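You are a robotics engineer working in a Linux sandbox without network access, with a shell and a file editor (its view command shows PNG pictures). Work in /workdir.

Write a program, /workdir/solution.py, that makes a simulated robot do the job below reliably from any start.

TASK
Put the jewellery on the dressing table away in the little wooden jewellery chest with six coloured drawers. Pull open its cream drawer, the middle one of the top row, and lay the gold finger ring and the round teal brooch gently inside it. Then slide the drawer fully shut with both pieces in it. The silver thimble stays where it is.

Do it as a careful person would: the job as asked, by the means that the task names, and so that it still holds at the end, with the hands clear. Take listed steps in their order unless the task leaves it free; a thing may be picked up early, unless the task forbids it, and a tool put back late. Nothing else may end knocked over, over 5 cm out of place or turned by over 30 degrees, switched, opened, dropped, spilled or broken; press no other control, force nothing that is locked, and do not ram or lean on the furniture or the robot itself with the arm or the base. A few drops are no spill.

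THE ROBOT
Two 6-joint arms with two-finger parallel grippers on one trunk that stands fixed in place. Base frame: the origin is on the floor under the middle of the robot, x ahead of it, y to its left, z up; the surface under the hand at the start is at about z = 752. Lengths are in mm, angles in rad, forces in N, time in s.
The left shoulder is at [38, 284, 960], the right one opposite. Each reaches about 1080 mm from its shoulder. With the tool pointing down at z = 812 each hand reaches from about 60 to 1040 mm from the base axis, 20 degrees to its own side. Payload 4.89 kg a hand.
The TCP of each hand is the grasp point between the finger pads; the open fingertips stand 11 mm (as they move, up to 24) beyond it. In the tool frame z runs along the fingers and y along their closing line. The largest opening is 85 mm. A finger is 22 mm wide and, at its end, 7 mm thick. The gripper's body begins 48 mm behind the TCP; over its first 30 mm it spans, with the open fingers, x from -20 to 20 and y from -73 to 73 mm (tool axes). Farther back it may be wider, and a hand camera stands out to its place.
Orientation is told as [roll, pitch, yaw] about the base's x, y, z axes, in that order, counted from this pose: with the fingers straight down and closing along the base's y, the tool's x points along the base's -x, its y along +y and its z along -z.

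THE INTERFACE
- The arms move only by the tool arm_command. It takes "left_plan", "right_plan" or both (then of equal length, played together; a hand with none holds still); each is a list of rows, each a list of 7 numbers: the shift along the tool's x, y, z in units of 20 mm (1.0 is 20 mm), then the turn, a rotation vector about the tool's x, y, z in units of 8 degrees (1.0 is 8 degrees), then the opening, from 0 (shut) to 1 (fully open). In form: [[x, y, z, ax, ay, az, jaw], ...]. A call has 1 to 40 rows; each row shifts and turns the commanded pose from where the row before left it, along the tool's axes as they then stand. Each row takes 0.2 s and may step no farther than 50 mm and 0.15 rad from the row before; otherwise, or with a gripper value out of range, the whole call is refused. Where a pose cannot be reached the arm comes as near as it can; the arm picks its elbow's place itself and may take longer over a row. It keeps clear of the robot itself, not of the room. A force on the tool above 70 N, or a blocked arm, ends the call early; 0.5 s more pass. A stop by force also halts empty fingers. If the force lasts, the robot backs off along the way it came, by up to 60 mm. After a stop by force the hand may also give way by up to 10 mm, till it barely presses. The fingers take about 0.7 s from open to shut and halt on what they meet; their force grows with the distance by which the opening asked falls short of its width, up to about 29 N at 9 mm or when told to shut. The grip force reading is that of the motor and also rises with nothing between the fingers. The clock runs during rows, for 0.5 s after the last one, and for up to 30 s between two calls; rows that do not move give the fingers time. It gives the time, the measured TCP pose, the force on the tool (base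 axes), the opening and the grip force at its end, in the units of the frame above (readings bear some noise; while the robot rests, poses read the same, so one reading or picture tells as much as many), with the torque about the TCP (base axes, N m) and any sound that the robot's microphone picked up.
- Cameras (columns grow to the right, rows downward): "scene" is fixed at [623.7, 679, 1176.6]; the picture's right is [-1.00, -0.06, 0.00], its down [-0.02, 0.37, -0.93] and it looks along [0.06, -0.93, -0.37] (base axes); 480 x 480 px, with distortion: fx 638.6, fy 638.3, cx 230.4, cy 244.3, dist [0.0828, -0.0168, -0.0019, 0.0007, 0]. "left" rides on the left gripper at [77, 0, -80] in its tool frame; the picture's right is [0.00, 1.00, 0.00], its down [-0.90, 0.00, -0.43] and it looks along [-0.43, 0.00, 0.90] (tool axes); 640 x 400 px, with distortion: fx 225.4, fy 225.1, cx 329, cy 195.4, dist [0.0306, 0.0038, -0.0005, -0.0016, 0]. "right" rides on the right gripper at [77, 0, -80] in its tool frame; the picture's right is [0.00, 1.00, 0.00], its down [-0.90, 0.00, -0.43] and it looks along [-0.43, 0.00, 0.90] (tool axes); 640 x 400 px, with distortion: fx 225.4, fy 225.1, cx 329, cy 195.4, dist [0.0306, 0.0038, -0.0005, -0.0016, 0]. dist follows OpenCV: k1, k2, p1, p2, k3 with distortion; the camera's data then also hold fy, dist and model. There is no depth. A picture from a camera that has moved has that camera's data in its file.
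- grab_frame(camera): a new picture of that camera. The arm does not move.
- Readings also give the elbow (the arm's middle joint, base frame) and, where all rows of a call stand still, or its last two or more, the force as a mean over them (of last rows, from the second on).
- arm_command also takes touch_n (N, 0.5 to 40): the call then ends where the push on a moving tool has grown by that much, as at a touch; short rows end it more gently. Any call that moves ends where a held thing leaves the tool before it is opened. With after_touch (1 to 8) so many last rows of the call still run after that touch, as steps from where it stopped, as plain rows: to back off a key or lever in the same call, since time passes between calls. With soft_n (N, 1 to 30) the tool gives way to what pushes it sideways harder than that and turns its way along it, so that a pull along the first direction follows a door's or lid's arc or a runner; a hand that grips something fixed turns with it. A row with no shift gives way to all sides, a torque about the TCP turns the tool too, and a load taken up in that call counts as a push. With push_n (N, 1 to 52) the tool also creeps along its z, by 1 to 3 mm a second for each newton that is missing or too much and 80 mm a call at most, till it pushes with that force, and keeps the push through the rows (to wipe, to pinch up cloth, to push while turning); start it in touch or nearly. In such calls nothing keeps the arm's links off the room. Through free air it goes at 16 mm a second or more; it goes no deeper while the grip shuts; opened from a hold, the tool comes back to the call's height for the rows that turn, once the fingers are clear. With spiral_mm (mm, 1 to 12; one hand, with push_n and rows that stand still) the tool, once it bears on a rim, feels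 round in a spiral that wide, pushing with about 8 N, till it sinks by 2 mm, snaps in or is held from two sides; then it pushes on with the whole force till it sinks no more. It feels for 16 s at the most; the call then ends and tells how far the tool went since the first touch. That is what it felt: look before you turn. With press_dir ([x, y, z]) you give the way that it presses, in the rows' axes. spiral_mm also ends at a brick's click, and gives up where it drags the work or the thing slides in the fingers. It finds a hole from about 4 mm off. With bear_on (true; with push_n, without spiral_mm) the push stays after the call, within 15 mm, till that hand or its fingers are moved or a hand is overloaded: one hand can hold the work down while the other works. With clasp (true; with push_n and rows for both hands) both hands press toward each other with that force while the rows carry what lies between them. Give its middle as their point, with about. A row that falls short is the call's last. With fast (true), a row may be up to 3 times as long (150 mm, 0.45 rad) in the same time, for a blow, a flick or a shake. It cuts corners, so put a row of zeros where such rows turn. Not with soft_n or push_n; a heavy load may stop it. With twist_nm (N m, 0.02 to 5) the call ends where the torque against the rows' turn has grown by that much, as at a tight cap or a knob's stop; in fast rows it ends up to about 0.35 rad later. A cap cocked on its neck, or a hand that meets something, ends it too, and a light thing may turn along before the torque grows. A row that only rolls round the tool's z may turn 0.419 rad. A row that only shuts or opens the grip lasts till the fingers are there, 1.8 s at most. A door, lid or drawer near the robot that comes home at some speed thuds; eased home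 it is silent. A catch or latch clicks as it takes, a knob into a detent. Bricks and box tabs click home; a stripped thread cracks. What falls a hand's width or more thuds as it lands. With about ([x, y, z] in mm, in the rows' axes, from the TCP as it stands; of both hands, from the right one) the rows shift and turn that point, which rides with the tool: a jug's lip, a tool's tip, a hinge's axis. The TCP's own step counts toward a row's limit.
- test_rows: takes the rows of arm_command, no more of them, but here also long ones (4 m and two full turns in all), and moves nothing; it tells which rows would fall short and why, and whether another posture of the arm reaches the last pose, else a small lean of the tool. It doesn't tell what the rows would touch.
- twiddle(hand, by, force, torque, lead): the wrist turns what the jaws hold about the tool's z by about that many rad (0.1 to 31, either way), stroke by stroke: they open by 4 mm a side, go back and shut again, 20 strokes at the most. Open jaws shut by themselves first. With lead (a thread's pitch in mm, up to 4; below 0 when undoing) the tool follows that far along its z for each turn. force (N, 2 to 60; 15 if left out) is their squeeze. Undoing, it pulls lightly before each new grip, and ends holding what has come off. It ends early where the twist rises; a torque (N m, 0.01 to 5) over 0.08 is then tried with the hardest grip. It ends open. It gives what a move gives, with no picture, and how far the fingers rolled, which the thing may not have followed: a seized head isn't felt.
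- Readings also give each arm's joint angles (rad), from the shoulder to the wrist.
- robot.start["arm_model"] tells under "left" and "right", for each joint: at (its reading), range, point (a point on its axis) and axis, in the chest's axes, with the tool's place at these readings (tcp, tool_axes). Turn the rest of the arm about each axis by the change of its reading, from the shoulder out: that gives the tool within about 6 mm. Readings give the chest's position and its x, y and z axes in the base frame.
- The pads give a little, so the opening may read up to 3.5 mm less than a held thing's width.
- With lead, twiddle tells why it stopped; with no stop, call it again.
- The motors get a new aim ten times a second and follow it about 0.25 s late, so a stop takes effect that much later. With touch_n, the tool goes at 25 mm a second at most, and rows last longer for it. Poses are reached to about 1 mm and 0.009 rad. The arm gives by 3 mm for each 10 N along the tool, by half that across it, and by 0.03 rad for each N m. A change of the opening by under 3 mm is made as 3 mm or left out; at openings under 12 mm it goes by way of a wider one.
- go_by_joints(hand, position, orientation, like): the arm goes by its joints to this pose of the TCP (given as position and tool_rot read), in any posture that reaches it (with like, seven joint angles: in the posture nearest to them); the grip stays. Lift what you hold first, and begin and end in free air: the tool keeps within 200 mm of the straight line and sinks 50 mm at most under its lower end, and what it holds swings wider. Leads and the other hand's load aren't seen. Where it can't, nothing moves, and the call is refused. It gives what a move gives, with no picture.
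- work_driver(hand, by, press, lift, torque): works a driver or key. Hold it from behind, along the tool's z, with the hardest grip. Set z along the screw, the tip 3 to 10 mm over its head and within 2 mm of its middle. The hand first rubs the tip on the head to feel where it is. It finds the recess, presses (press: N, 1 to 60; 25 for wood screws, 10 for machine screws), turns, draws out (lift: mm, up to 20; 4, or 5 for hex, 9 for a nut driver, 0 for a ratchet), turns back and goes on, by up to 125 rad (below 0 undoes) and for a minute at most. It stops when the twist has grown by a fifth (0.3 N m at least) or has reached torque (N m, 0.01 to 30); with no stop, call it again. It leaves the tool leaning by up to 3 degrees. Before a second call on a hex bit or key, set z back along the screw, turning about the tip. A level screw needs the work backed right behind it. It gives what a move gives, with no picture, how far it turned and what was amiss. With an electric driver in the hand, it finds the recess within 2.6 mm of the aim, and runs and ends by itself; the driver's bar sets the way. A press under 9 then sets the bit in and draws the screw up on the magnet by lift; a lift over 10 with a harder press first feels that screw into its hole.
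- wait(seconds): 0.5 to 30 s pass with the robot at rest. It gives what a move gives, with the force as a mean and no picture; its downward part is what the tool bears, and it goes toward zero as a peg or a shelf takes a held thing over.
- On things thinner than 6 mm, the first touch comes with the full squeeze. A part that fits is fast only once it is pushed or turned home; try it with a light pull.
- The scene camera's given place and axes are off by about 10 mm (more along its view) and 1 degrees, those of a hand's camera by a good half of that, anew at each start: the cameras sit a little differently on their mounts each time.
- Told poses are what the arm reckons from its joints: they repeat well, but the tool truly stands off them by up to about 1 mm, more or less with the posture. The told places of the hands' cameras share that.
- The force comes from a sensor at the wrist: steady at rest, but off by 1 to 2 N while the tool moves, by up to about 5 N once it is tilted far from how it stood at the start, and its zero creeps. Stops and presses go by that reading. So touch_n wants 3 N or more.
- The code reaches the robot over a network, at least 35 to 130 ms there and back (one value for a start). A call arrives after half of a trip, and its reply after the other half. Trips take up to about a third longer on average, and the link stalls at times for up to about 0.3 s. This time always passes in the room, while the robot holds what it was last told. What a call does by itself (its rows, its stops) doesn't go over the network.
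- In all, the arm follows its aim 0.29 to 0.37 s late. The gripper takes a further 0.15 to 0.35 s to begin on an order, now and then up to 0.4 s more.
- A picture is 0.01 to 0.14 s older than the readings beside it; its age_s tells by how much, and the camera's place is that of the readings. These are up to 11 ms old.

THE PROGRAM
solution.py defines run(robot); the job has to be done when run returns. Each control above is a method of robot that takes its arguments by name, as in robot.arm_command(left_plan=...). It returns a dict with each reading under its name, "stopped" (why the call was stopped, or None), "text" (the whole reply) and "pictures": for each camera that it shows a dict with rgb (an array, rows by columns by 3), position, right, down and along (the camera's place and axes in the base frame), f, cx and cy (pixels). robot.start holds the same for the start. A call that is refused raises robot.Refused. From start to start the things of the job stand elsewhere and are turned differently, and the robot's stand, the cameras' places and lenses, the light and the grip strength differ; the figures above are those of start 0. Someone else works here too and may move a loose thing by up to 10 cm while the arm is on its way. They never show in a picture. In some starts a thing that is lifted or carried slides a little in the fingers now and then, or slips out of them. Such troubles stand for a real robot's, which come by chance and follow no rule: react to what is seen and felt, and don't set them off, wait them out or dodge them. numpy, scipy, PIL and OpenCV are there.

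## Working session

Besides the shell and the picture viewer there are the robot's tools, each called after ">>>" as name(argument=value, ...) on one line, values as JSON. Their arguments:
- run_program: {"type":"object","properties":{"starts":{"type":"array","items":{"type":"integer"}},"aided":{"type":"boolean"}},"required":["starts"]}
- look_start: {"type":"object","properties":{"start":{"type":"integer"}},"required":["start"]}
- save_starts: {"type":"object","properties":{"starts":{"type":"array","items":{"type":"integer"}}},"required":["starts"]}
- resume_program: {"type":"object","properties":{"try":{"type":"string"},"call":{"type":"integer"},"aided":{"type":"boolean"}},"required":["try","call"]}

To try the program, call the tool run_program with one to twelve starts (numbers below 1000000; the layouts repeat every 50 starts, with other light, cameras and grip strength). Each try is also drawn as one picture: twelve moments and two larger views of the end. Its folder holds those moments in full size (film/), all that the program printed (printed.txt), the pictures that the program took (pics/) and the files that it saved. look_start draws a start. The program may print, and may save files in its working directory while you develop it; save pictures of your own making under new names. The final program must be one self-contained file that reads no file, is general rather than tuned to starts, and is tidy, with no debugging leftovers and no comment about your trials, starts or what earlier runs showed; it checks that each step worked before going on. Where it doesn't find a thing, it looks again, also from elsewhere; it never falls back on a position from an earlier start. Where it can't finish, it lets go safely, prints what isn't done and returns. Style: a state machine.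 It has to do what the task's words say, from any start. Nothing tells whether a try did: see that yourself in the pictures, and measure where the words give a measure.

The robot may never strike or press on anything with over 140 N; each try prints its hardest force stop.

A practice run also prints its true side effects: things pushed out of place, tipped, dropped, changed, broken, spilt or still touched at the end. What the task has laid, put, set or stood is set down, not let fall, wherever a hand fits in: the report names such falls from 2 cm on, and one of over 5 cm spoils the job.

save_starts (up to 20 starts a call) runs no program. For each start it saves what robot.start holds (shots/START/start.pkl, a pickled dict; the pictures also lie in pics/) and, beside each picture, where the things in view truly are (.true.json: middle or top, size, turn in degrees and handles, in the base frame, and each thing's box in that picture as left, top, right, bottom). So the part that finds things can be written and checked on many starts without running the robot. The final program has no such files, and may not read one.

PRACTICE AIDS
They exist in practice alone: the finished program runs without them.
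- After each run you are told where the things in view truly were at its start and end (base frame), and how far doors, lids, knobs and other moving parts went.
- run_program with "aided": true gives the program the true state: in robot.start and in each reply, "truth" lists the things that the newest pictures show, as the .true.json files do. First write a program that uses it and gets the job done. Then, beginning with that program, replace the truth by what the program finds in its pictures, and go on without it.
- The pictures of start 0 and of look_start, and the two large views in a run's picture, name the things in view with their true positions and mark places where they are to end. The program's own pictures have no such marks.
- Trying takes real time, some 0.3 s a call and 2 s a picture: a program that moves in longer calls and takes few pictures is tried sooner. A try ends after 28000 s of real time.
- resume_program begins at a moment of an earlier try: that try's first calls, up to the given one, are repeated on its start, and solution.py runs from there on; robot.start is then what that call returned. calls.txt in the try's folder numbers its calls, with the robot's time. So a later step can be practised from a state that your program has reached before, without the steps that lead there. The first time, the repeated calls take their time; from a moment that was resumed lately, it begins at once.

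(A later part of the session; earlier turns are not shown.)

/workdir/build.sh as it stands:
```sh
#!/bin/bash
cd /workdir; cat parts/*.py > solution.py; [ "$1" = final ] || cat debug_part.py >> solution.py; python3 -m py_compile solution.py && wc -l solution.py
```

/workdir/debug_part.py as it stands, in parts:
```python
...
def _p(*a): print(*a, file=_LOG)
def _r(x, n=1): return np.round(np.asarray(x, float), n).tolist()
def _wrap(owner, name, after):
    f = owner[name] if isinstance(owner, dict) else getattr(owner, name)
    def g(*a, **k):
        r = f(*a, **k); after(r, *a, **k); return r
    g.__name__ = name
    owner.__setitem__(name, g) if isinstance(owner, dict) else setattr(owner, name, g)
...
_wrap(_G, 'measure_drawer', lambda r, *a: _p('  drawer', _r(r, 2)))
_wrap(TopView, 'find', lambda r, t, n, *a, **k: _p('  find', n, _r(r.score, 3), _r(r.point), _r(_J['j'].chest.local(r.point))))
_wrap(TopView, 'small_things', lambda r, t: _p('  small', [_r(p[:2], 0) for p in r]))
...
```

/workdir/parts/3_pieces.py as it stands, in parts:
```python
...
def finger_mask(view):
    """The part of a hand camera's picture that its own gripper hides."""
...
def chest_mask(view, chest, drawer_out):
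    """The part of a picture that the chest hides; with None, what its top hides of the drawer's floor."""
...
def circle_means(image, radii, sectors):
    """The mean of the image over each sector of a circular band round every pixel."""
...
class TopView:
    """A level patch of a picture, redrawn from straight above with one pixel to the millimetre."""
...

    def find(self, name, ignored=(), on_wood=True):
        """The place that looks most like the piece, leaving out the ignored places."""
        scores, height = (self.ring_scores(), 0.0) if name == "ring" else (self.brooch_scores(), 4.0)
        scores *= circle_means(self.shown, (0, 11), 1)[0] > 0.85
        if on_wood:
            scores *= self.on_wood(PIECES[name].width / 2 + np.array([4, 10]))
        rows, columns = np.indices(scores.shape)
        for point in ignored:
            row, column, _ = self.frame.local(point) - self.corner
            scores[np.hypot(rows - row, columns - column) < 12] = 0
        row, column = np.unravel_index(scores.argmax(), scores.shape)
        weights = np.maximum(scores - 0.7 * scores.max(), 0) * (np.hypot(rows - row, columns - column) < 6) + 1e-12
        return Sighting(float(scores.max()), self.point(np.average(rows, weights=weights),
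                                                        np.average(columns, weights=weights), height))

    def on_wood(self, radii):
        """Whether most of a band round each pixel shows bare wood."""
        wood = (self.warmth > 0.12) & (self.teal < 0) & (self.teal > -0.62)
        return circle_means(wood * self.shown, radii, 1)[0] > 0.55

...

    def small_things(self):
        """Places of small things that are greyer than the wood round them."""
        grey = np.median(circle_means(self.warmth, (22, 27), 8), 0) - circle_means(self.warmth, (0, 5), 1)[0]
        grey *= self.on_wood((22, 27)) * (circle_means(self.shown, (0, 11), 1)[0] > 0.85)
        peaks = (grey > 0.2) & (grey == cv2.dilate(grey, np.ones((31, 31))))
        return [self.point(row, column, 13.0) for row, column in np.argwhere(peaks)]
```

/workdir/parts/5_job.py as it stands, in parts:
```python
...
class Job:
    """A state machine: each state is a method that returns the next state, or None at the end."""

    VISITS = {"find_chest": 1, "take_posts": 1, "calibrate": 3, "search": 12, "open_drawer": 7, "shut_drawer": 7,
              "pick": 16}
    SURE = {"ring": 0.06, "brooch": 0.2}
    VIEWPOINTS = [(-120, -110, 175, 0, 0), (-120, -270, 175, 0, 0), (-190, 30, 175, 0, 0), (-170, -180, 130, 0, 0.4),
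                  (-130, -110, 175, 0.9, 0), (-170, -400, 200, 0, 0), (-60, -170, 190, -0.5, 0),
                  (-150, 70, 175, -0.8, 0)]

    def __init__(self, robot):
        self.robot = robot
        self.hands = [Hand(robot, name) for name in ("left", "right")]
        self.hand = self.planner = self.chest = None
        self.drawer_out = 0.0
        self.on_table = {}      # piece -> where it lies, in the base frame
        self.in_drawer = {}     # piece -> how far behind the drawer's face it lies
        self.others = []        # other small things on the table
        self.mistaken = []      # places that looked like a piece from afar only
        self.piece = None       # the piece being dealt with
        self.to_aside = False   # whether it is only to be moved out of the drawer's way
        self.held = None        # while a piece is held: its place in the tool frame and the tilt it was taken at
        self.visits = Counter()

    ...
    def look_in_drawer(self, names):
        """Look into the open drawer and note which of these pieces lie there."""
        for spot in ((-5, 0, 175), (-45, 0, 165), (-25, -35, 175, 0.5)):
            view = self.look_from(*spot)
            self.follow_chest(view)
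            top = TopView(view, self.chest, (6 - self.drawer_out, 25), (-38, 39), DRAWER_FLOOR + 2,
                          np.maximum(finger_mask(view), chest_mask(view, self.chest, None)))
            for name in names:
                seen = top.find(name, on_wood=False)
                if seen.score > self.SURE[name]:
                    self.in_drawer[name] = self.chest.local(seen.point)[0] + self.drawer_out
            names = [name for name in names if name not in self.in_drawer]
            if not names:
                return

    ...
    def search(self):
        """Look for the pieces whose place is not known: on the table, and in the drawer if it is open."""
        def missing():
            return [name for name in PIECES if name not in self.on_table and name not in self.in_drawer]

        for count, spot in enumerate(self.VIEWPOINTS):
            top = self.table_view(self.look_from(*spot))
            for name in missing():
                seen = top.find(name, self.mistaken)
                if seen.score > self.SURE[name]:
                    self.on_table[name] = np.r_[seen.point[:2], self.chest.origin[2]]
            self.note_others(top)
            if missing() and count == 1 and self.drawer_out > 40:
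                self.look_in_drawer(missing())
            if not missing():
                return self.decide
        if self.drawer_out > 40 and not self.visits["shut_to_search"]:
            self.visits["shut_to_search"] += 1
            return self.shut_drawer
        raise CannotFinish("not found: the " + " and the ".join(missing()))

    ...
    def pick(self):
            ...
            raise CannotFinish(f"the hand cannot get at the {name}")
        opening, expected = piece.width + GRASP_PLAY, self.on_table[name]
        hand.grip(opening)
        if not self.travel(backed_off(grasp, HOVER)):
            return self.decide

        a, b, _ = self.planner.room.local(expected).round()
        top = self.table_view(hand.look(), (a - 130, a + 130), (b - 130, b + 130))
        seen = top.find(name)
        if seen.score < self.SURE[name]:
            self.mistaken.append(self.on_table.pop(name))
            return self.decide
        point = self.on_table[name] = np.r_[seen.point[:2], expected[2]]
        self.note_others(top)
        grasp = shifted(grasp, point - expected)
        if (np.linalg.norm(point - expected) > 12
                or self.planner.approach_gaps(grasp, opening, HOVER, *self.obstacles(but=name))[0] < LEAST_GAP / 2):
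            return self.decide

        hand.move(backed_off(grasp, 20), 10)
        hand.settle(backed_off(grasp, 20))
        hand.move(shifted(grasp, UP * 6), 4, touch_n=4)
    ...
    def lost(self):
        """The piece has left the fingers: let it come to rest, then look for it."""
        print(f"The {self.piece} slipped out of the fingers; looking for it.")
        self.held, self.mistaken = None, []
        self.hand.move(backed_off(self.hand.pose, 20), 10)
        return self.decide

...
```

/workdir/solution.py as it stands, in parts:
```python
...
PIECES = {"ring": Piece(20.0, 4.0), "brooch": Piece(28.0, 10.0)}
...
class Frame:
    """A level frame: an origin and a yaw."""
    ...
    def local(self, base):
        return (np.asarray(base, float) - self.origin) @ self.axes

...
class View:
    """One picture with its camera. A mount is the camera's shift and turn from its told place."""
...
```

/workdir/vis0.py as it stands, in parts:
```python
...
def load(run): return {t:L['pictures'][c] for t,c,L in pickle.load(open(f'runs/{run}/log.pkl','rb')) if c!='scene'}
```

View /workdir/m.png

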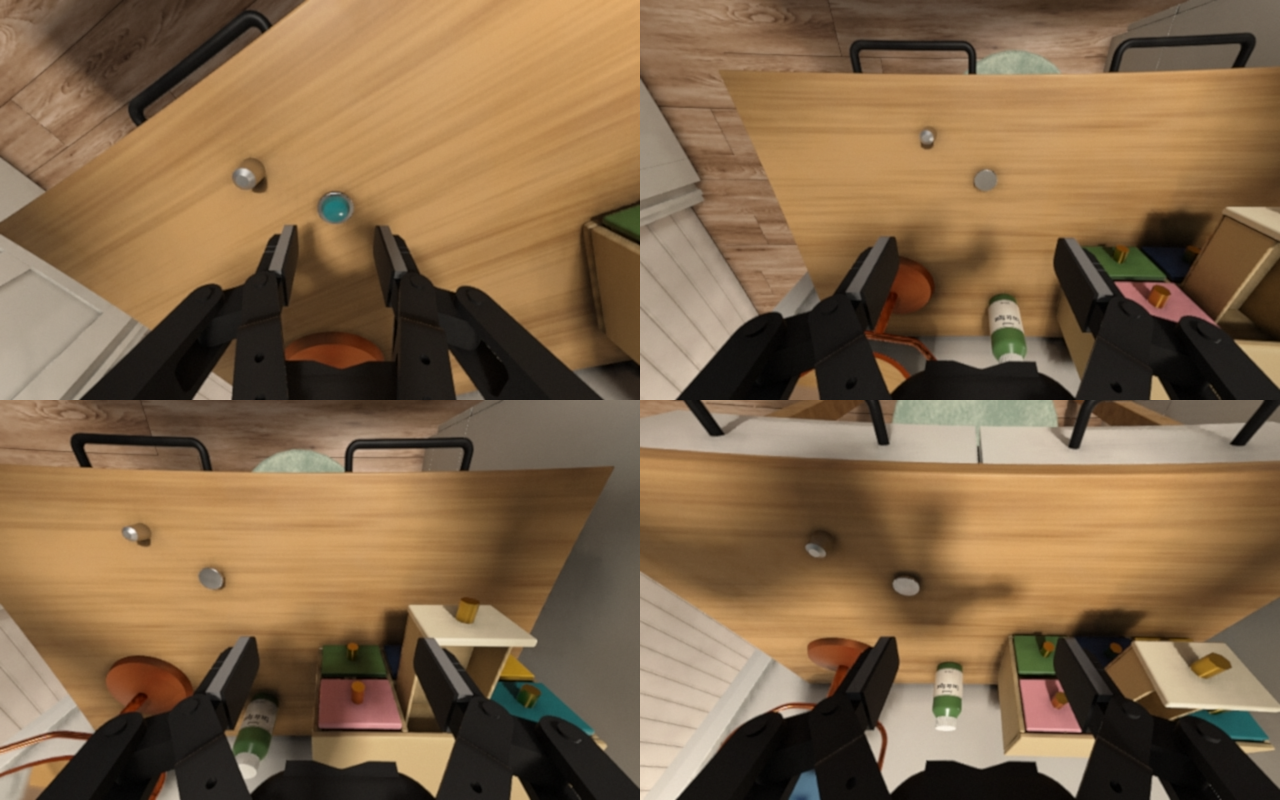

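```bash
cd /workdir; python3 - <<'E'
import re
p='parts/3_pieces.py'; s=open(p).read()
old=s[s.index('    def find(self, name'):s.index('        scores *= circle_means(self.shown')]
new='''    def find(self, name, ignored=(), on_wood=True, fallen=False):
        """The piece, leaving out the ignored places, or None. A brooch that fell may lie on its face."""
        looks = [(self.ring_scores, 0.0, 0.06)] if name == "ring" else [(self.brooch_scores, 4.0, 0.2)]
        if name == "brooch" and fallen:
            looks.append((self.brooch_back_scores, 7.0, 0.15))
        for scores, height, least in looks:
            seen = self.best_place(scores(), PIECES[name], height, ignored, on_wood)
            if seen.score > least:
                return seen.point
        return None

    def best_place(self, scores, piece, height, ignored, on_wood):
'''
s=s.replace(old,new).replace("self.on_wood(PIECES[name].width / 2","self.on_wood(piece.width / 2")
s=s.replace('''    def small_things(self):''','''    def brooch_back_scores(self):
        """How much greyer a whole disc of the brooch's size is than what lies round it."""
        around = np.sort(circle_means(self.warmth, (18, 22), 8), 0)[2]
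        return around - np.maximum(circle_means(self.warmth, (8, 12), 8).max(0), circle_means(self.warmth, (0, 8), 1)[0])

    def small_things(self):''')
s=s.replace("grey = np.median(circle_means(self.warmth, (22, 27), 8), 0) - ","grey = np.sort(circle_means(self.warmth, (22, 27), 8), 0)[1] - ")
open(p,'w').write(s)
p='parts/5_job.py'; s=open(p).read()
s=s.replace('''    SURE = {"ring": 0.06, "brooch": 0.2}\n''','')
s=s.replace('''                seen = top.find(name, on_wood=False)
                if seen.score > self.SURE[name]:
                    self.in_drawer[name] = self.chest.local(seen.point)[0] + self.drawer_out
''','''                point = top.find(name, on_wood=False, fallen=name in self.fallen)
                if point is not None:
                    self.in_drawer[name] = self.chest.local(point)[0] + self.drawer_out
''')
s=s.replace('''                seen = top.find(name, self.mistaken)
                if seen.score > self.SURE[name]:
                    self.on_table[name] = np.r_[seen.point[:2], self.chest.origin[2]]
''','''                point = top.find(name, self.mistaken, fallen=name in self.fallen)
                if point is not None:
                    self.on_table[name] = np.r_[point[:2], self.chest.origin[2]]
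''')
s=s.replace('''        seen = top.find(name)
        if seen.score < self.SURE[name]:
            self.mistaken.append(self.on_table.pop(name))
            return self.decide
        point = self.on_table[name] = np.r_[seen.point[:2], expected[2]]
''','''        point = top.find(name, fallen=name in self.fallen)
        if point is None:
            self.mistaken.append(self.on_table.pop(name))
            return self.decide
        point = self.on_table[name] = np.r_[point[:2], expected[2]]
''')
s=s.replace('''        self.piece = None       # the piece being dealt with''','''        self.fallen = set()     # pieces that have slipped out of the fingers
        self.piece = None       # the piece being dealt with''')
s=s.replace('''        self.held, self.mistaken = None, []
''','''        self.held, self.mistaken = None, []
        self.fallen.add(self.piece)
''')
open(p,'w').write(s)
p='debug_part.py'; s=open(p).read()
s=s.replace("_wrap(TopView, 'find', lambda r, t, n, *a, **k: _p('  find', n, _r(r.score, 3)","_wrap(TopView, 'best_place', lambda r, t, sc, pc, h, *a, **k: _p('  find', {0: 'ring', 4: 'brooch', 7: 'back'}[h], _r(r.score, 3)")
open(p,'w').write(s)
E
./build.sh final; cat > t_back.py <<'E'
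import pickle,sys,numpy as np,cv2
import solution as S
V=pickle.load(open(sys.argv[1]+'/views.pkl','rb'))
for i,v in enumerate(V):
    if i<5: continue
    view=S.View(v['pic'],v['mount'],v['opening']); ch=S.Frame(*v['chest'])
    hid=np.maximum(S.finger_mask(view),S.chest_mask(view,ch,v['out']))
    top=S.TopView(view,ch,S.TABLE_A,S.TABLE_B,2.0,hid)
    r=top.best_place(top.brooch_back_scores(),S.PIECES['brooch'],7.0,(),True)
    r2=top.best_place(top.brooch_back_scores(),S.PIECES['brooch'],7.0,[r.point,r.point+[8,0,0],r.point-[8,0,0],r.point+[0,8,0],r.point-[0,8,0]],True)
    print(i,v['state'],round(r.score,2),r.point.round(1)[:2],'2nd',round(r2.score,2),r2.point.round()[:2],[p.round()[:2].tolist() for p in top.small_things()])
E
python3 t_back.py runs/006_start23
```

```text
1097 solution.py
5 search 0.75 [ 681.9 -160.4] 2nd 0.09 [561. -23.] [[554.0, -213.0], [554.0, -109.0], [561.0, -43.0], [565.0, -2.0], [629.0, -201.0], [678.0, -158.0]]
6 open_drawer 0.06 [ 905.2 -295.7] 2nd 0.04 [ 907. -297.] []
7 open_drawer 0.75 [ 683.1 -157.5] 2nd 0.03 [ 906. -299.] [[679.0, -151.0]]
8 pick 0.77 [ 681.2 -160.3] 2nd 0.06 [561. -34.] [[565.0, -59.0], [629.0, -202.0], [674.0, -155.0]]
9 lay_in 0.72 [ 683.6 -157.7] 2nd 0.02 [ 903. -300.] [[682.0, -152.0]]
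10 lay_in 0.7 [ 684.5 -157.9] 2nd 0.03 [ 902. -304.] [[682.0, -152.0]]
11 pick 0.82 [ 682.9 -162.7] 2nd 0.09 [ 561. -333.] [[568.0, -224.0], [568.0, -150.0], [629.0, -200.0], [678.0, -161.0]]
12 search 0.48 [ 682.4 -134.4] 2nd 0.04 [561. -23.] [[555.0, -109.0], [555.0, -214.0], [564.0, -51.0], [566.0, -3.0], [629.0, -201.0], [676.0, -131.0]]
13 search 0.44 [ 682.3 -135.4] 2nd 0.11 [ 858. -404.] [[552.0, -258.0], [560.0, -95.0], [562.0, -133.0], [629.0, -200.0], [675.0, -135.0]]
14 search 0.53 [ 682.5 -134.4] 2nd 0.02 [ 901. -302.] [[682.0, -123.0]]
15 search 0.52 [ 682.3 -134.8] 2nd 0.04 [ 905. -301.] [[677.0, -125.0]]
16 search 0.15 [562.5 208.3] 2nd 0.05 [558. 221.] []
17 search 0.45 [ 681.4 -134.6] 2nd 0.18 [550.   3.] [[549.0, -72.0], [628.0, -202.0], [674.0, -129.0]]
18 search 0.46 [ 682.4 -135.2] 2nd 0.19 [552.  21.] [[544.0, -5.0], [629.0, -202.0], [672.0, -128.0]]
19 search 0.5 [ 682.2 -135.7] 2nd 0.07 [559.  19.] [[681.0, -140.0]]
20 search 0.43 [ 682.1 -134.9] 2nd 0.23 [ 554. -143.] [[630.0, -199.0], [675.0, -140.0]]
21 search 0.46 [ 682.6 -134.2] 2nd 0.05 [ 895. -105.] [[568.0, -218.0], [567.0, -135.0], [629.0, -201.0], [676.0, -132.0]]
22 search 0.17 [556.5 102.1] 2nd 0.16 [557. 127.] [[555.0, 90.0], [556.0, 138.0]]
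23 shut_drawer 0.47 [ 682.5 -134. ] 2nd 0.06 [ 689. -137.] [[682.0, -123.0]]
24 shut_drawer 0.5 [ 682.3 -134.8] 2nd 0.04 [ 907. -299.] [[677.0, -129.0]]
25 search 0.48 [ 682.7 -134.4] 2nd 0.1 [561. -23.] [[552.0, -212.0], [555.0, -109.0], [562.0, -43.0], [566.0, -1.0], [628.0, -201.0], [682.0, -133.0]]
26 search 0.44 [ 682.2 -135.5] 2nd 0.12 [ 859. -404.] [[553.0, -257.0], [561.0, -93.0], [562.0, -132.0], [629.0, -200.0], [674.0, -135.0]]
27 search 0.45 [ 681.4 -134.5] 2nd 0.15 [551.   8.] [[629.0, -202.0], [675.0, -128.0]]
28 search 0.47 [ 682.6 -135.2] 2nd 0.22 [551.  23.] [[542.0, -214.0], [630.0, -201.0], [672.0, -130.0]]
29 search 0.5 [ 682.4 -135.3] 2nd 0.06 [559.  21.] [[682.0, -138.0]]
30 search 0.43 [ 682.6 -135.1] 2nd 0.16 [ 553. -136.] [[561.0, -335.0], [629.0, -200.0], [676.0, -137.0]]
31 search 0.46 [ 682.6 -134.1] 2nd 0.05 [ 895. -106.] [[566.0, -207.0], [567.0, -133.0], [628.0, -200.0], [677.0, -132.0]]
32 search 0.2 [557.3 119.4] 2nd 0.17 [557.  98.] [[556.0, 97.0], [558.0, 140.0]]
33 search 0.43 [ 681.9 -134.4] 2nd 0.2 [555. -67.] [[629.0, -200.0], [681.0, -133.0]]
```

```bash
cd /workdir; python3 - <<'E'
p='parts/3_pieces.py'; s=open(p).read()
s=s.replace("around = np.sort(circle_means(self.warmth, (18, 22), 8), 0)[2]","around = np.sort(circle_means(self.warmth, (18, 22), 16), 0)[2]")
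s=s.replace("grey = np.sort(circle_means(self.warmth, (22, 27), 8), 0)[1] - ","grey = circle_means(self.warmth, (22, 27), 16).min(0) - ")
s=s.replace("self.brooch_back_scores, 7.0, 0.15","self.brooch_back_scores, 7.0, 0.2")
open(p,'w').write(s)
E
./build.sh final; python3 t_back.py runs/006_start23; ./build.sh
```

```text
1097 solution.py
5 search 0.75 [ 681.9 -160.5] 2nd 0.01 [603. 203.] [[629.0, -201.0], [678.0, -158.0]]
6 open_drawer 0.05 [ 904.3 -296.9] 2nd 0.03 [ 906. -298.] []
7 open_drawer 0.75 [ 683.1 -157.5] 2nd 0.01 [640. -65.] [[680.0, -151.0]]
8 pick 0.76 [ 681.2 -160.3] 2nd 0.02 [ 781. -280.] [[629.0, -202.0], [674.0, -155.0]]
9 lay_in 0.72 [ 683.6 -157.8] 2nd 0.01 [ 893. -193.] [[682.0, -152.0]]
10 lay_in 0.58 [ 684.4 -158.1] 2nd 0.0 [735. -23.] [[686.0, -152.0]]
11 pick 0.82 [ 682.9 -162.7] 2nd 0.01 [ 632. -205.] [[629.0, -200.0], [678.0, -161.0]]
12 search 0.47 [ 682.4 -134.5] 2nd 0.01 [ 809. -199.] [[629.0, -201.0], [678.0, -134.0]]
13 search 0.43 [ 682.3 -135.3] 2nd 0.06 [ 755. -409.] [[629.0, -200.0], [675.0, -136.0]]
14 search 0.53 [ 682.5 -134.4] 2nd 0.01 [ 814. -194.] [[682.0, -124.0]]
15 search 0.52 [ 682.4 -134.9] 2nd 0.01 [732. -18.] [[680.0, -126.0]]
16 search 0.01 [ 777.9 -188. ] 2nd 0.0 [ 813. -192.] []
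17 search 0.44 [ 681.5 -134.8] 2nd 0.03 [ 634. -212.] [[628.0, -202.0], [676.0, -125.0]]
18 search 0.42 [ 682.  -135.2] 2nd 0.06 [ 637. -207.] [[629.0, -202.0], [673.0, -130.0]]
19 search 0.49 [ 682.2 -135.6] 2nd 0.01 [722.  65.] [[676.0, -139.0]]
20 search 0.42 [ 682.2 -134.8] 2nd 0.03 [ 633. -196.] [[630.0, -199.0], [674.0, -138.0]]
21 search 0.46 [ 682.5 -134.2] 2nd 0.02 [ 629. -206.] [[628.0, -200.0], [678.0, -135.0]]
22 search 0.01 [602.3 210.7] 2nd 0.01 [518. -94.] []
23 shut_drawer 0.46 [ 682.6 -134.2] 2nd 0.04 [ 877. -314.] [[684.0, -126.0]]
24 shut_drawer 0.49 [ 682.3 -134.9] 2nd 0.01 [642. -65.] [[677.0, -132.0]]
25 search 0.47 [ 682.7 -134.6] 2nd 0.03 [ 900. -105.] [[628.0, -201.0], [681.0, -132.0]]
26 search 0.44 [ 682.3 -135.4] 2nd 0.06 [ 755. -408.] [[629.0, -200.0], [675.0, -135.0]]
27 search 0.44 [ 681.5 -134.7] 2nd 0.02 [ 878. -315.] [[629.0, -202.0], [677.0, -124.0]]
28 search 0.41 [ 682.  -135.1] 2nd 0.06 [ 637. -207.] [[630.0, -202.0], [672.0, -131.0]]
29 search 0.49 [ 682.4 -135.3] 2nd 0.01 [729. -27.] [[682.0, -138.0]]
30 search 0.42 [ 682.6 -135. ] 2nd 0.03 [ 633. -196.] [[629.0, -200.0], [680.0, -139.0]]
31 search 0.46 [ 682.6 -134.2] 2nd 0.02 [ 629. -207.] [[629.0, -200.0], [677.0, -135.0]]
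32 search 0.01 [523.9 -89.4] 2nd 0.01 [729. -16.] []
33 search 0.42 [ 681.9 -134.6] 2nd 0.02 [ 632. -206.] [[628.0, -200.0], [679.0, -135.0]]
1136 solution.py
```

>>> run_program(starts=[23,0,2,3])

```text
start 23: the program ran to its end; ended at 166 s after 100 calls; force stops 0; side effects: brooch tipped; picture: runs/007_start23/film.png
truly, at the start (base frame, mm): trinket chest cream drawer middle [834.0, 120.0, 839.0], slid to 0.0 (shut 0.0, open 100.0); finger ring middle [664.0, -53.0, 754.0], turned 151.0 degrees; trinket chest cream drawer floor top [842.0, 120.0, 824.0], turned -90.0 degrees; brooch middle [687.0, -164.0, 757.0], turned 139.0 degrees; thimble middle [632.0, -200.0, 762.0], turned -90.0 degrees; table mirror glass middle [868.0, -270.0, 932.0], turned to 0.0 degrees (shut 0.0, open 60.0); dressing table right drawer middle [723.0, -225.0, 650.0], slid to 0.0 (shut 0.0, open 289.0); trinket chest pink drawer middle [834.0, 35.0, 839.0], slid to 0.0 (shut 0.0, open 100.0); right wardrobe door middle [427.0, 610.0, 1140.0], turned to 0.0 degrees (shut 0.0, open 108.0); table mirror middle [868.0, -271.0, 842.0], turned -105.0 degrees; perfume bottle middle [908.0, -100.0, 802.0], turned -90.0 degrees; trinket chest teal drawer middle [834.0, 205.0, 839.0], slid to 0.0 (shut 0.0, open 100.0); trinket chest green drawer middle [834.0, 35.0, 777.0], slid to 0.0 (shut 0.0, open 100.0)
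truly, at the end (base frame, mm): trinket chest cream drawer middle [834.0, 120.0, 839.0], slid to 0.0 (shut 0.0, open 100.0); finger ring middle [846.0, 120.0, 826.0], turned 152.0 degrees; brooch middle [809.0, 120.0, 829.0], turned 101.0 degrees; trinket chest pink drawer middle [834.0, 35.0, 839.0], slid to 0.0 (shut 0.0, open 100.0); trinket chest green drawer middle [834.0, 35.0, 777.0], slid to 0.0 (shut 0.0, open 100.0); trinket chest teal drawer middle [834.0, 205.0, 839.0], slid to 0.0 (shut 0.0, open 100.0); trinket chest blue drawer middle [834.0, 120.0, 777.0], slid to 0.0 (shut 0.0, open 100.0); trinket chest middle [862.0, 120.0, 817.0], turned -90.0 degrees; thimble middle [632.0, -200.0, 762.0], turned -90.0 degrees; trinket chest yellow drawer middle [834.0, 205.0, 777.0], slid to 0.0 (shut 0.0, open 100.0); dressing table left drawer middle [723.0, 105.0, 650.0], slid to 0.0 (shut 0.0, open 289.0); perfume bottle middle [908.0, -100.0, 802.0], turned -90.0 degrees; right wardrobe door middle [427.0, 610.0, 1140.0], turned to 0.0 degrees (shut 0.0, open 108.0); table mirror glass middle [868.0, -270.0, 932.0], turned to 0.0 degrees (shut 0.0, open 60.0)
truly, parts that move: trinket chest cream drawer slides from 0 (shut) to 100 (open) mm: 0 at the start, 0 to 97.7 on the way, 0 at the end; table mirror glass turns from 0 (shut) to 60 (open) degrees: 0 at the start, 0 to 0 on the way, 0 at the end; dressing table right drawer slides from 0 (shut) to 289 (open) mm: 0 at the start, 0 to 0 on the way, 0 at the end; trinket chest pink drawer slides from 0 (shut) to 100 (open) mm: 0 at the start, 0 to 0 on the way, 0 at the end; right wardrobe door turns from 0 (shut) to 108 (open) degrees: 0 at the start, 0 to 0 on the way, 0 at the end; trinket chest teal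 drawer slides from 0 (shut) to 100 (open) mm: 0 at the start, 0 to 0 on the way, 0 at the end; trinket chest green drawer slides from 0 (shut) to 100 (open) mm: 0 at the start, 0 to 0 on the way, 0 at the end; trinket chest blue drawer slides from 0 (shut) to 100 (open) mm: 0 at the start, 0 to 0 on the way, 0 at the end
The brooch slipped out of the fingers; looking for it.
Done: the ring and the brooch are in the cream drawer, and it is shut.

start 0: the program ran to its end; ended at 167 s after 103 calls; force stops 0; side effects: brooch tipped; picture: runs/007_start0/film.png
truly, at the start (base frame, mm): trinket chest cream drawer middle [894.0, -17.0, 839.0], slid to 0.0 (shut 0.0, open 100.0); finger ring middle [728.0, 109.0, 754.0], turned -113.0 degrees; brooch middle [648.0, -82.0, 757.0], turned 96.0 degrees; table mirror glass middle [635.0, -310.0, 932.0], turned to 0.0 degrees (shut 0.0, open 60.0); thimble middle [525.0, -101.0, 762.0], turned -135.0 degrees; table mirror middle [635.0, -310.0, 842.0], turned -150.0 degrees; bedroom light switch middle [683.0, -429.0, 1120.0], turned to 10.0 degrees (shut 0.0, open 10.0); perfume bottle middle [783.0, -218.0, 802.0], turned -135.0 degrees; dressing table right drawer middle [564.0, -175.0, 650.0], slid to 0.0 (shut 0.0, open 289.0); trinket chest pink drawer middle [834.0, -77.0, 839.0], slid to 0.0 (shut 0.0, open 100.0); trinket chest green drawer middle [834.0, -77.0, 777.0], slid to 0.0 (shut 0.0, open 100.0)
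truly, at the end (base frame, mm): trinket chest cream drawer middle [895.0, -18.0, 839.0], slid to 0.0 (shut 0.0, open 100.0); finger ring middle [902.0, -25.0, 826.0], turned -104.0 degrees; table mirror glass middle [635.0, -310.0, 932.0], turned to 0.0 degrees (shut 0.0, open 60.0); trinket chest pink drawer middle [835.0, -78.0, 839.0], slid to 0.0 (shut 0.0, open 100.0); trinket chest green drawer middle [835.0, -78.0, 777.0], slid to 0.0 (shut 0.0, open 100.0); trinket chest teal drawer middle [955.0, 42.0, 839.0], slid to 0.0 (shut 0.0, open 100.0); trinket chest blue drawer middle [895.0, -18.0, 777.0], slid to 0.0 (shut 0.0, open 100.0); trinket chest middle [915.0, -38.0, 817.0], turned -135.0 degrees; thimble middle [525.0, -101.0, 762.0], turned -135.0 degrees; trinket chest yellow drawer middle [955.0, 42.0, 777.0], slid to 0.0 (shut 0.0, open 100.0); perfume bottle middle [783.0, -218.0, 802.0], turned -135.0 degrees; dressing table left drawer middle [797.0, 58.0, 650.0], slid to 0.0 (shut 0.0, open 289.0); table mirror middle [635.0, -310.0, 842.0], turned -150.0 degrees
truly, parts that move: trinket chest cream drawer slides from 0 (shut) to 100 (open) mm: 0 at the start, 0 to 98.4 on the way, 0 at the end; table mirror glass turns from 0 (shut) to 60 (open) degrees: 0 at the start, 0 to 0 on the way, 0 at the end; bedroom light switch turns from 0 (shut) to 10 (open) degrees: 10 at the start, 10 to 10 on the way, 10 at the end; dressing table right drawer slides from 0 (shut) to 289 (open) mm: 0 at the start, 0 to 0 on the way, 0 at the end; trinket chest pink drawer slides from 0 (shut) to 100 (open) mm: 0 at the start, 0 to 0 on the way, 0 at the end; trinket chest green drawer slides from 0 (shut) to 100 (open) mm: 0 at the start, 0 to 0 on the way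, 0 at the end; trinket chest teal drawer slides from 0 (shut) to 100 (open) mm: 0 at the start, 0 to 0 on the way, 0 at the end; trinket chest blue drawer slides from 0 (shut) to 100 (open) mm: 0 at the start, 0 to 0 on the way, 0 at the end
The brooch slipped out of the fingers; looking for it.
Done: the ring and the brooch are in the cream drawer, and it is shut.

start 2: the program ran to its end; ended at 140 s after 87 calls; force stops 0; side effects: none; picture: runs/007_start2/film.png
truly, at the start (base frame, mm): trinket chest cream drawer middle [807.0, 120.0, 839.0], slid to 0.0 (shut 0.0, open 100.0); finger ring middle [621.0, -140.0, 754.0], turned -99.0 degrees; brooch middle [646.0, -14.0, 757.0], turned -161.0 degrees; thimble middle [605.0, -200.0, 762.0], turned -90.0 degrees; table mirror glass middle [818.0, -270.0, 932.0], turned to 0.0 degrees (shut 0.0, open 60.0); trinket chest pink drawer middle [807.0, 35.0, 839.0], slid to 0.0 (shut 0.0, open 100.0); perfume bottle middle [858.0, -100.0, 802.0], turned -90.0 degrees; table mirror middle [818.0, -271.0, 842.0], turned -105.0 degrees; dressing table right drawer middle [673.0, -225.0, 650.0], slid to 0.0 (shut 0.0, open 289.0); trinket chest green drawer middle [807.0, 35.0, 777.0], slid to 0.0 (shut 0.0, open 100.0); right wardrobe door middle [377.0, 610.0, 1140.0], turned to 0.0 degrees (shut 0.0, open 108.0); trinket chest blue drawer middle [807.0, 120.0, 777.0], slid to 0.0 (shut 0.0, open 100.0); trinket chest middle [835.0, 120.0, 817.0], turned -90.0 degrees
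truly, at the end (base frame, mm): trinket chest cream drawer middle [807.0, 121.0, 839.0], slid to 0.0 (shut 0.0, open 100.0); finger ring middle [820.0, 121.0, 826.0], turned -120.0 degrees; trinket chest pink drawer middle [806.0, 36.0, 839.0], slid to 0.0 (shut 0.0, open 100.0); trinket chest green drawer middle [806.0, 36.0, 777.0], slid to 0.0 (shut 0.0, open 100.0); trinket chest teal drawer middle [808.0, 206.0, 839.0], slid to 0.0 (shut 0.0, open 100.0); trinket chest blue drawer middle [807.0, 121.0, 777.0], slid to 0.0 (shut 0.0, open 100.0); trinket chest middle [835.0, 121.0, 817.0], turned -90.0 degrees; thimble middle [605.0, -200.0, 762.0], turned -90.0 degrees; trinket chest yellow drawer middle [808.0, 206.0, 777.0], slid to 0.0 (shut 0.0, open 100.0); perfume bottle middle [858.0, -100.0, 802.0], turned -90.0 degrees; dressing table left drawer middle [673.0, 105.0, 650.0], slid to 0.0 (shut 0.0, open 289.0); right wardrobe door middle [377.0, 610.0, 1140.0], turned to 0.0 degrees (shut 0.0, open 108.0); table mirror glass middle [818.0, -270.0, 932.0], turned to 0.0 degrees (shut 0.0, open 60.0)
truly, parts that move: trinket chest cream drawer slides from 0 (shut) to 100 (open) mm: 0 at the start, 0 to 97.4 on the way, 0 at the end; table mirror glass turns from 0 (shut) to 60 (open) degrees: 0 at the start, 0 to 0 on the way, 0 at the end; trinket chest pink drawer slides from 0 (shut) to 100 (open) mm: 0 at the start, 0 to 0 on the way, 0 at the end; dressing table right drawer slides from 0 (shut) to 289 (open) mm: 0 at the start, 0 to 0 on the way, 0 at the end; trinket chest green drawer slides from 0 (shut) to 100 (open) mm: 0 at the start, 0 to 0 on the way, 0 at the end; right wardrobe door turns from 0 (shut) to 108 (open) degrees: 0 at the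 start, 0 to 0 on the way, 0 at the end; trinket chest blue drawer slides from 0 (shut) to 100 (open) mm: 0 at the start, 0 to 0 on the way, 0 at the end; trinket chest teal drawer slides from 0 (shut) to 100 (open) mm: 0 at the start, 0 to 0 on the way, 0 at the end
Done: the ring and the brooch are in the cream drawer, and it is shut.

start 3: the program ran to its end; ended at 142 s after 86 calls; force stops 0; side effects: none; picture: runs/007_start3/film.png
truly, at the start (base frame, mm): trinket chest cream drawer middle [781.0, 170.0, 839.0], slid to 0.0 (shut 0.0, open 100.0); finger ring middle [637.0, -155.0, 754.0], turned 179.0 degrees; trinket chest cream drawer floor top [789.0, 170.0, 824.0], turned -90.0 degrees; brooch middle [575.0, -19.0, 757.0], turned 172.0 degrees; table mirror glass middle [818.0, -220.0, 932.0], turned to 0.0 degrees (shut 0.0, open 60.0); thimble middle [579.0, -150.0, 762.0], turned -90.0 degrees; table mirror middle [818.0, -221.0, 842.0], turned -105.0 degrees; perfume bottle middle [858.0, -50.0, 802.0], turned -90.0 degrees; trinket chest pink drawer middle [781.0, 85.0, 839.0], slid to 0.0 (shut 0.0, open 100.0); dressing table right drawer middle [673.0, -175.0, 650.0], slid to 0.0 (shut 0.0, open 289.0); trinket chest green drawer middle [781.0, 85.0, 777.0], slid to 0.0 (shut 0.0, open 100.0); thimble middle [774.0, 85.0, 772.0], turned -90.0 degrees; trinket chest middle [809.0, 170.0, 817.0], turned -90.0 degrees; trinket chest blue drawer middle [781.0, 170.0, 777.0], slid to 0.0 (shut 0.0, open 100.0)
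truly, at the end (base frame, mm): trinket chest cream drawer middle [781.0, 171.0, 839.0], slid to 0.0 (shut 0.0, open 100.0); finger ring middle [794.0, 172.0, 826.0], turned -134.0 degrees; brooch middle [758.0, 171.0, 829.0], turned 172.0 degrees; trinket chest pink drawer middle [780.0, 86.0, 839.0], slid to 0.0 (shut 0.0, open 100.0); trinket chest green drawer middle [780.0, 86.0, 777.0], slid to 0.0 (shut 0.0, open 100.0); trinket chest teal drawer middle [781.0, 256.0, 839.0], slid to 0.0 (shut 0.0, open 100.0); trinket chest blue drawer middle [781.0, 171.0, 777.0], slid to 0.0 (shut 0.0, open 100.0); trinket chest middle [809.0, 171.0, 817.0], turned -90.0 degrees; thimble middle [579.0, -150.0, 762.0], turned -90.0 degrees; trinket chest yellow drawer middle [781.0, 256.0, 777.0], slid to 0.0 (shut 0.0, open 100.0); dressing table left drawer middle [673.0, 155.0, 650.0], slid to 0.0 (shut 0.0, open 289.0); perfume bottle middle [858.0, -50.0, 802.0], turned -90.0 degrees; table mirror glass middle [818.0, -220.0, 932.0], turned to 0.0 degrees (shut 0.0, open 60.0)
truly, parts that move: trinket chest cream drawer slides from 0 (shut) to 100 (open) mm: 0 at the start, 0 to 97.5 on the way, 0 at the end; table mirror glass turns from 0 (shut) to 60 (open) degrees: 0 at the start, 0 to 0 on the way, 0 at the end; trinket chest pink drawer slides from 0 (shut) to 100 (open) mm: 0 at the start, 0 to 0 on the way, 0 at the end; dressing table right drawer slides from 0 (shut) to 289 (open) mm: 0 at the start, 0 to 0 on the way, 0 at the end; trinket chest green drawer slides from 0 (shut) to 100 (open) mm: 0 at the start, 0 to 0 on the way, 0 at the end; trinket chest blue drawer slides from 0 (shut) to 100 (open) mm: 0 at the start, 0 to 0 on the way, 0 at the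 end; trinket chest teal drawer slides from 0 (shut) to 100 (open) mm: 0 at the start, 0 to 0 on the way, 0 at the end; trinket chest yellow drawer slides from 0 (shut) to 100 (open) mm: 0 at the start, 0 to 0 on the way, 0 at the end
Done: the ring and the brooch are in the cream drawer, and it is shut.
```

```bash
cd /workdir; for r in 007_start23 007_start0; do echo == $r; grep -n "STATE pick brooch" runs/$r/dbg.txt | head -1 | cut -d: -f1 | xargs -I{} tail -n +{} runs/$r/dbg.txt | grep -v "small\|spot" | cut -c1-200 | head -75; done
```

```text
== 007_start23
STATE pick brooch call 50
   mv r 82.7 1  [-4.6, -0.6, 174.9, -0.2, 4.1] F [-0.3, 0.0, -0.7] w 44.4 
   mv r 85.4 10  [-99.3, -283.0, 174.4, -30.3, -0.0] F [0.3, 0.4, -0.1] w 44.4 
   mv r 86.9 4  [-99.6, -282.3, 67.2, -30.3, 0.1] F [0.4, 0.2, -0.1] w 44.4 
  look 11
  find brooch 1.0 [684.1, -163.5, 752.9] [-98.2, -282.9, 2.0]
   mv r 88.4 3  [-98.7, -282.3, 41.9, -30.3, 0.1] F [0.5, 0.3, 0.2] w 44.4 
   mv r 89.9 4 {'touch_n': 4} [-97.9, -283.4, 27.4, -30.3, -0.4] F [0.2, 0.3, -0.1] w 44.4 
   mv r 91.7 9 {'touch_n': 3} [-97.8, -283.3, 23.1, -30.3, -0.3] F [0.0, -0.1, 0.4] w 44.4 touch
   mv r 92.6 1  [-98.0, -283.3, 24.8, -30.3, -0.0] F [0.2, 0.6, -0.4] w 44.4 
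   mv r 94.5 1  [-98.1, -283.3, 24.8, -30.3, -0.0] F [0.0, 0.3, -0.4] w 27.6 
   mv r 96.4 6  [-98.2, -283.4, 69.8, -30.3, 0.1] F [0.4, 0.2, -0.7] w 27.6 
STATE lay_in brooch call 60
   mv r 100.4 17  [-74.8, -48.7, 158.2, -5.5, 0.1] F [-0.3, -0.3, -0.2] w 0.0 STOP stopped in row 13 (right hand): the held thing left the tool; the commanded pose is now the measured one heard: thud
STATE lost brooch call 61
   mv r 101.5 2  [-75.4, -48.5, 178.7, -5.5, 0.1] F [0.1, 0.4, -0.7] w 0.0 
STATE search  call 62
   mv r 102.8 3  [-119.5, -109.9, 175.1, -0.1, 0.1] F [-0.1, 0.6, -0.3] w 0.0 
   mv r 104.5 1  [-119.5, -109.9, 174.9, -0.1, -0.0] F [0.0, 0.5, 0.2] w 85.2 
  look 12
  find brooch 0.0 [703.5, -68.9, 752.9] [-78.9, -188.3, 2.0]
  find back 0.405 [702.3, 27.2, 752.9] [-80.1, -92.2, 2.0]
STATE pick brooch call 65
   mv r 107.2 1  [-119.5, -109.9, 174.9, -0.1, -0.0] F [0.3, 0.9, -0.3] w 44.1 
   mv r 110.5 13  [-82.6, -97.0, 67.0, 59.8, 5.7] F [0.1, -0.2, -0.2] w 44.1 
  look 13
  find brooch 0.0 [700.8, 24.5, 752.9] [-81.6, -94.8, 2.0]
  find back 0.361 [704.1, 25.6, 752.9] [-78.4, -93.8, 2.0]
   mv r 112.2 3  [-80.0, -95.9, 43.4, 59.8, 6.2] F [0.0, 0.1, -0.3] w 44.1 
   mv r 113.7 4 {'touch_n': 4} [-78.3, -94.7, 28.6, 59.3, 6.2] F [0.4, 0.0, -0.5] w 44.1 
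   mv r 115.5 9 {'touch_n': 3} [-79.0, -93.6, 23.9, 59.7, 5.7] F [0.2, -0.1, 0.4] w 44.1 touch
   mv r 116.4 1  [-79.0, -93.7, 26.2, 59.8, 5.7] F [-0.2, -0.1, -0.9] w 44.1 
   mv r 118.5 1  [-79.0, -93.6, 26.3, 59.8, 5.7] F [-0.2, -0.2, -0.6] w 27.6 
   mv r 120.4 6  [-80.6, -97.5, 70.1, 59.7, 5.6] F [-0.3, 0.0, -0.9] w 27.6 
STATE lay_in brooch call 74
   mv r 123.1 6  [-85.9, -107.2, 175.3, 59.8, 5.7] F [-0.2, 0.1, -0.7] w 27.6 
   mv r 126.4 13  [-75.0, 0.4, 178.3, -0.2, 2.0] F [0.0, -0.4, -0.3] w 27.6 
  look 14
  fit [782.4, 118.8, 750.9] 0.1 46
  fit [782.4, 118.8, 750.9] 0.1 46
   mv r 128.6 2  [-73.8, -0.0, 159.9, -0.2, 1.8] F [0.1, 0.0, -0.3] w 27.6 
   mv r 132.1 14 {'touch_n': 4} [-71.8, -0.5, 107.0, -0.2, 1.8] F [0.2, 0.0, -0.1] w 27.6 
   mv r 135.6 15 {'touch_n': 3} [-71.5, -0.0, 98.6, 0.3, 2.0] F [0.6, 0.4, 0.6] w 27.6 touch
   mv r 137.3 1  [-71.6, -0.0, 98.5, 0.3, 2.0] F [0.2, 0.1, 0.0] w 33.3 
   mv r 139.4 7  [-73.4, 0.3, 159.6, -0.2, 1.9] F [0.1, -0.1, -0.8] w 33.3 
   mv r 140.7 3  [-5.1, -0.6, 175.6, -0.2, 4.1] F [-0.1, 0.1, -0.3] w 33.3 
   mv r 142.2 1  [-5.2, -0.4, 175.1, -0.2, 4.1] F [0.2, 0.2, -0.4] w 84.9 
  look 15
  fit [782.7, 119.6, 750.9] -0.1 55
  fit [782.7, 119.6, 750.9] -0.1 55
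  find brooch 0.0 [747.9, 119.5, 824.9] [-34.8, -0.1, 74.0]
  find back 0.242 [711.9, 119.6, 824.9] [-70.8, -0.1, 74.0]
STATE shut_drawer  call 85
   mv r 144.4 5  [-136.7, -0.6, 163.3, -0.0, 18.0] F [-0.4, -0.6, -0.8] w 84.9 
  look 16
  fit [781.5, 119.1, 750.9] -0.6 48
  fit [781.5, 119.1, 750.9] -0.5 48
   mv r 146.4 1  [-135.4, -1.3, 163.0, 0.4, 17.8] F [0.0, -0.3, -1.0] w 39.9 
   mv r 147.6 2  [-128.5, 0.3, 140.8, -0.1, 18.2] F [-1.0, -1.5, 0.0] w 39.9 
   mv r 149.8 8 {'touch_n': 5} [-118.9, 0.4, 110.3, -0.1, 18.2] F [-0.4, -0.7, -0.7] w 39.9 
   mv r 151.3 1  [-118.9, -0.0, 110.2, -0.1, 18.2] F [-0.5, -2.9, -0.3] w 14.1 
   mv r 155.6 18 {'soft_n': 5} [-32.7, 0.8, 110.3, 0.2, 17.8] F [-0.7, 1.3, -0.8] w 14.1 
   mv r 158.1 9 {'soft_n': 5} [-21.3, 0.8, 110.3, 0.2, 17.8] F [-6.9, -2.7, -0.4] w 14.1 
   mv r 160.1 1  [-21.3, 0.8, 110.3, 0.1, 17.8] F [-0.6, -0.6, -1.1] w 39.9 
   mv r 161.3 3  [-32.8, 0.1, 152.2, 0.2, 17.8] F [-0.2, -0.8, -1.3] w 39.9 
   mv r 162.6 3  [-60.6, 0.4, 185.1, 0.0, 5.9] F [0.1, 0.0, -0.6] w 39.9 
   mv r 164.1 1  [-60.6, 0.4, 185.4, 0.0, 5.9] F [0.1, 0.0, -0.8] w 85.2 
  look 17
  fit [782.7, 119.7, 750.9] -0.2 99
  drawer [0.0, 0.62]
STATE finish  call 98
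   mv r 166.4 6  [-169.4, -90.2, 260.0, 0.2, 0.1] F [0.1, 0.7, -0.4] w 85.2 
  look 18
== 007_start0
STATE pick brooch call 52
   mv l 84.5 1  [-6.0, 0.0, 175.1, -0.3, 4.2] F [-0.3, -0.3, 0.1] w 44.4 
   mv l 87.0 9  [-79.0, -219.2, 80.3, 0.1, -0.0] F [0.4, 0.3, 0.3] w 44.4 
   mv l 87.9 1  [-81.1, -218.3, 67.0, 0.1, -0.0] F [0.3, 0.1, -0.3] w 44.4 
  look 11
  find brooch 0.966 [647.3, -80.7, 754.2] [-80.6, -219.9, 2.0]
   mv l 89.4 3  [-80.9, -220.4, 41.7, -0.5, -0.1] F [0.3, -0.3, 0.3] w 44.4 
   mv l 90.9 4 {'touch_n': 4} [-79.9, -220.1, 27.8, 0.1, -0.1] F [0.1, 0.6, 0.5] w 44.4 
   mv l 93.1 10 {'touch_n': 3} [-80.4, -220.4, 22.7, 0.1, 0.2] F [0.9, 0.0, 0.6] w 44.4 touch
   mv l 94.0 1  [-80.7, -220.6, 24.4, 0.1, 0.3] F [0.0, -0.3, 0.2] w 44.4 
   mv l 96.1 1  [-80.6, -220.6, 24.6, -0.1, 0.3] F [0.1, -0.2, 0.2] w 28.1 
   mv l 98.0 6  [-80.6, -220.6, 69.2, -0.1, -0.0] F [0.1, -0.1, -0.5] w 28.1 
STATE lay_in brooch call 62
   mv l 100.8 6  [-81.1, -220.6, 174.6, -0.1, -0.0] F [-0.5, -0.4, -0.3] w 28.1 
   mv l 103.2 13  [-74.0, -50.6, 175.3, -0.1, 0.4] F [0.3, 0.3, -0.5] w 0.0 STOP stopped in row 10 (left hand): the held thing left the tool; the commanded pose is now the measured one heard: thud
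STATE lost brooch call 64
   mv l 104.5 3  [-74.4, -50.0, 195.3, -0.1, 0.4] F [-0.3, 0.3, -0.3] w 0.0 
STATE search  call 65
   mv l 105.8 3  [-119.8, -110.4, 175.1, -0.1, -0.0] F [0.3, 0.3, -0.6] w 0.0 
   mv l 107.7 1  [-119.8, -110.4, 175.1, -0.1, -0.0] F [0.3, 0.2, -0.8] w 84.9 
  look 12
  find brooch 0.008 [515.9, -103.5, 754.2] [-157.5, -328.9, 2.0]
  find back 0.488 [674.7, -95.5, 754.2] [-50.8, -211.0, 2.0]
STATE pick brooch call 68
   mv l 110.7 1  [-119.9, -110.5, 175.1, -0.1, -0.0] F [0.1, 0.2, -0.8] w 43.9 
   mv l 112.5 6  [-50.7, -210.9, 66.9, -0.1, 0.1] F [0.6, 0.3, 0.4] w 43.9 
  look 13
  find brooch 0.013 [514.3, -98.6, 754.2] [-162.0, -326.5, 2.0]
  find back 0.459 [674.9, -95.9, 754.2] [-50.4, -211.1, 2.0]
   mv l 114.2 3  [-50.8, -211.1, 41.7, -0.1, 0.1] F [0.1, 0.0, 0.3] w 43.9 
   mv l 115.7 4 {'touch_n': 4} [-49.7, -212.1, 27.8, -0.1, -0.3] F [-0.1, 0.1, -0.2] w 43.9 
   mv l 117.6 10 {'touch_n': 3} [-50.5, -211.0, 22.7, -0.1, -0.2] F [-0.1, -0.2, 0.7] w 43.9 touch
   mv l 118.5 1  [-50.7, -211.2, 24.6, -0.1, 0.1] F [0.1, -0.1, 0.2] w 43.9 
   mv l 120.5 1  [-50.7, -211.1, 24.8, -0.1, 0.1] F [0.6, -0.5, 0.1] w 27.6 
   mv l 122.3 6  [-50.3, -210.7, 69.3, -0.1, 0.1] F [-0.1, -0.4, -0.7] w 27.6 
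STATE lay_in brooch call 77
   mv l 124.1 1  [-50.6, -210.7, 79.7, -0.1, -0.2] F [-0.5, -0.1, -0.5] w 27.6 
   mv l 127.6 13  [-73.2, 0.1, 176.2, -0.1, -0.0] F [-0.1, -0.4, -0.5] w 27.6 
  look 14
  fit [859.7, 17.7, 752.2] -44.9 59
  fit [859.7, 17.7, 752.2] -44.9 60
   mv l 130.0 2  [-72.4, -0.3, 158.2, 0.2, 0.4] F [0.3, 0.0, 0.2] w 27.6 
   mv l 133.5 14 {'touch_n': 4} [-72.5, -0.3, 103.1, 0.1, -0.2] F [-0.1, 0.0, -0.6] w 27.6 
   mv l 136.6 13 {'touch_n': 3} [-72.3, -0.3, 96.7, 0.2, -0.1] F [0.2, -0.3, 0.6] w 27.6 touch
   mv l 137.9 1  [-72.3, -0.3, 96.7, -0.3, -0.1] F [0.3, 0.1, -0.4] w 33.1 
   mv l 140.0 7  [-72.3, -0.5, 158.4, 0.2, 0.2] F [-0.3, -0.6, -0.4] w 33.1 
   mv l 141.4 3  [-5.8, 0.2, 175.2, 0.2, 4.3] F [-0.1, -0.3, -0.6] w 33.1 
   mv l 142.9 1  [-5.7, 0.6, 175.1, 0.2, 4.4] F [0.0, 0.1, -0.4] w 85.1 
  look 15
  fit [859.6, 17.8, 752.2] -44.9 69
  find brooch 0.0 [834.4, 42.8, 826.2] [-35.5, -0.1, 74.0]
  find back 0.227 [809.7, 67.0, 826.2] [-70.1, -0.4, 74.0]
STATE shut_drawer  call 88
   mv l 144.8 5  [-136.8, 0.2, 162.9, -0.2, 18.3] F [0.5, 0.1, 0.4] w 85.1 
  look 16
  fit [859.9, 18.7, 752.2] -45.1 59
  fit [859.9, 18.7, 752.2] -45.1 59
   mv l 146.6 1  [-136.3, -1.1, 162.9, -0.1, 18.1] F [0.0, 0.0, -0.1] w 39.6 
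   mv l 147.7 2  [-130.4, -0.1, 141.1, 0.4, 18.1] F [-0.4, 0.1, 0.5] w 39.6 
   mv l 150.2 9 {'touch_n': 5} [-120.7, -0.5, 110.5, -0.1, 17.8] F [-0.6, 0.3, 1.3] w 39.6 
   mv l 151.7 1  [-120.8, -0.6, 110.2, -0.1, 17.8] F [-0.3, -0.1, 0.9] w 14.0 
   mv l 155.9 18 {'soft_n': 5} [-32.2, -0.5, 110.3, 0.0, 17.5] F [-0.8, 0.2, 0.5] w 14.0 
   mv l 158.2 8 {'soft_n': 5} [-21.9, -0.6, 110.4, 0.1, 17.6] F [-6.9, 5.6, 2.4] w 14.0 
   mv l 159.9 1  [-22.0, -0.6, 110.4, 0.1, 17.6] F [-0.5, 0.5, 0.7] w 40.0 
   mv l 161.4 4  [-33.7, 0.2, 153.5, 0.1, 17.6] F [-0.2, 0.0, 0.2] w 40.0 
   mv l 162.8 3  [-60.1, -0.2, 184.7, -0.3, 6.0] F [0.1, -0.4, -0.4] w 40.0 
   mv l 164.3 1  [-60.0, -0.2, 184.4, -0.3, 5.9] F [0.0, -0.2, 0.3] w 85.1 
  look 17
  fit [860.4, 17.5, 752.2] -45.0 97
  drawer [1.0, 0.75]
STATE finish  call 101
   mv l 166.4 6  [-170.5, -90.6, 260.3, 0.1, 0.1] F [-0.1, 0.1, -0.1] w 85.1 
  look 18
```

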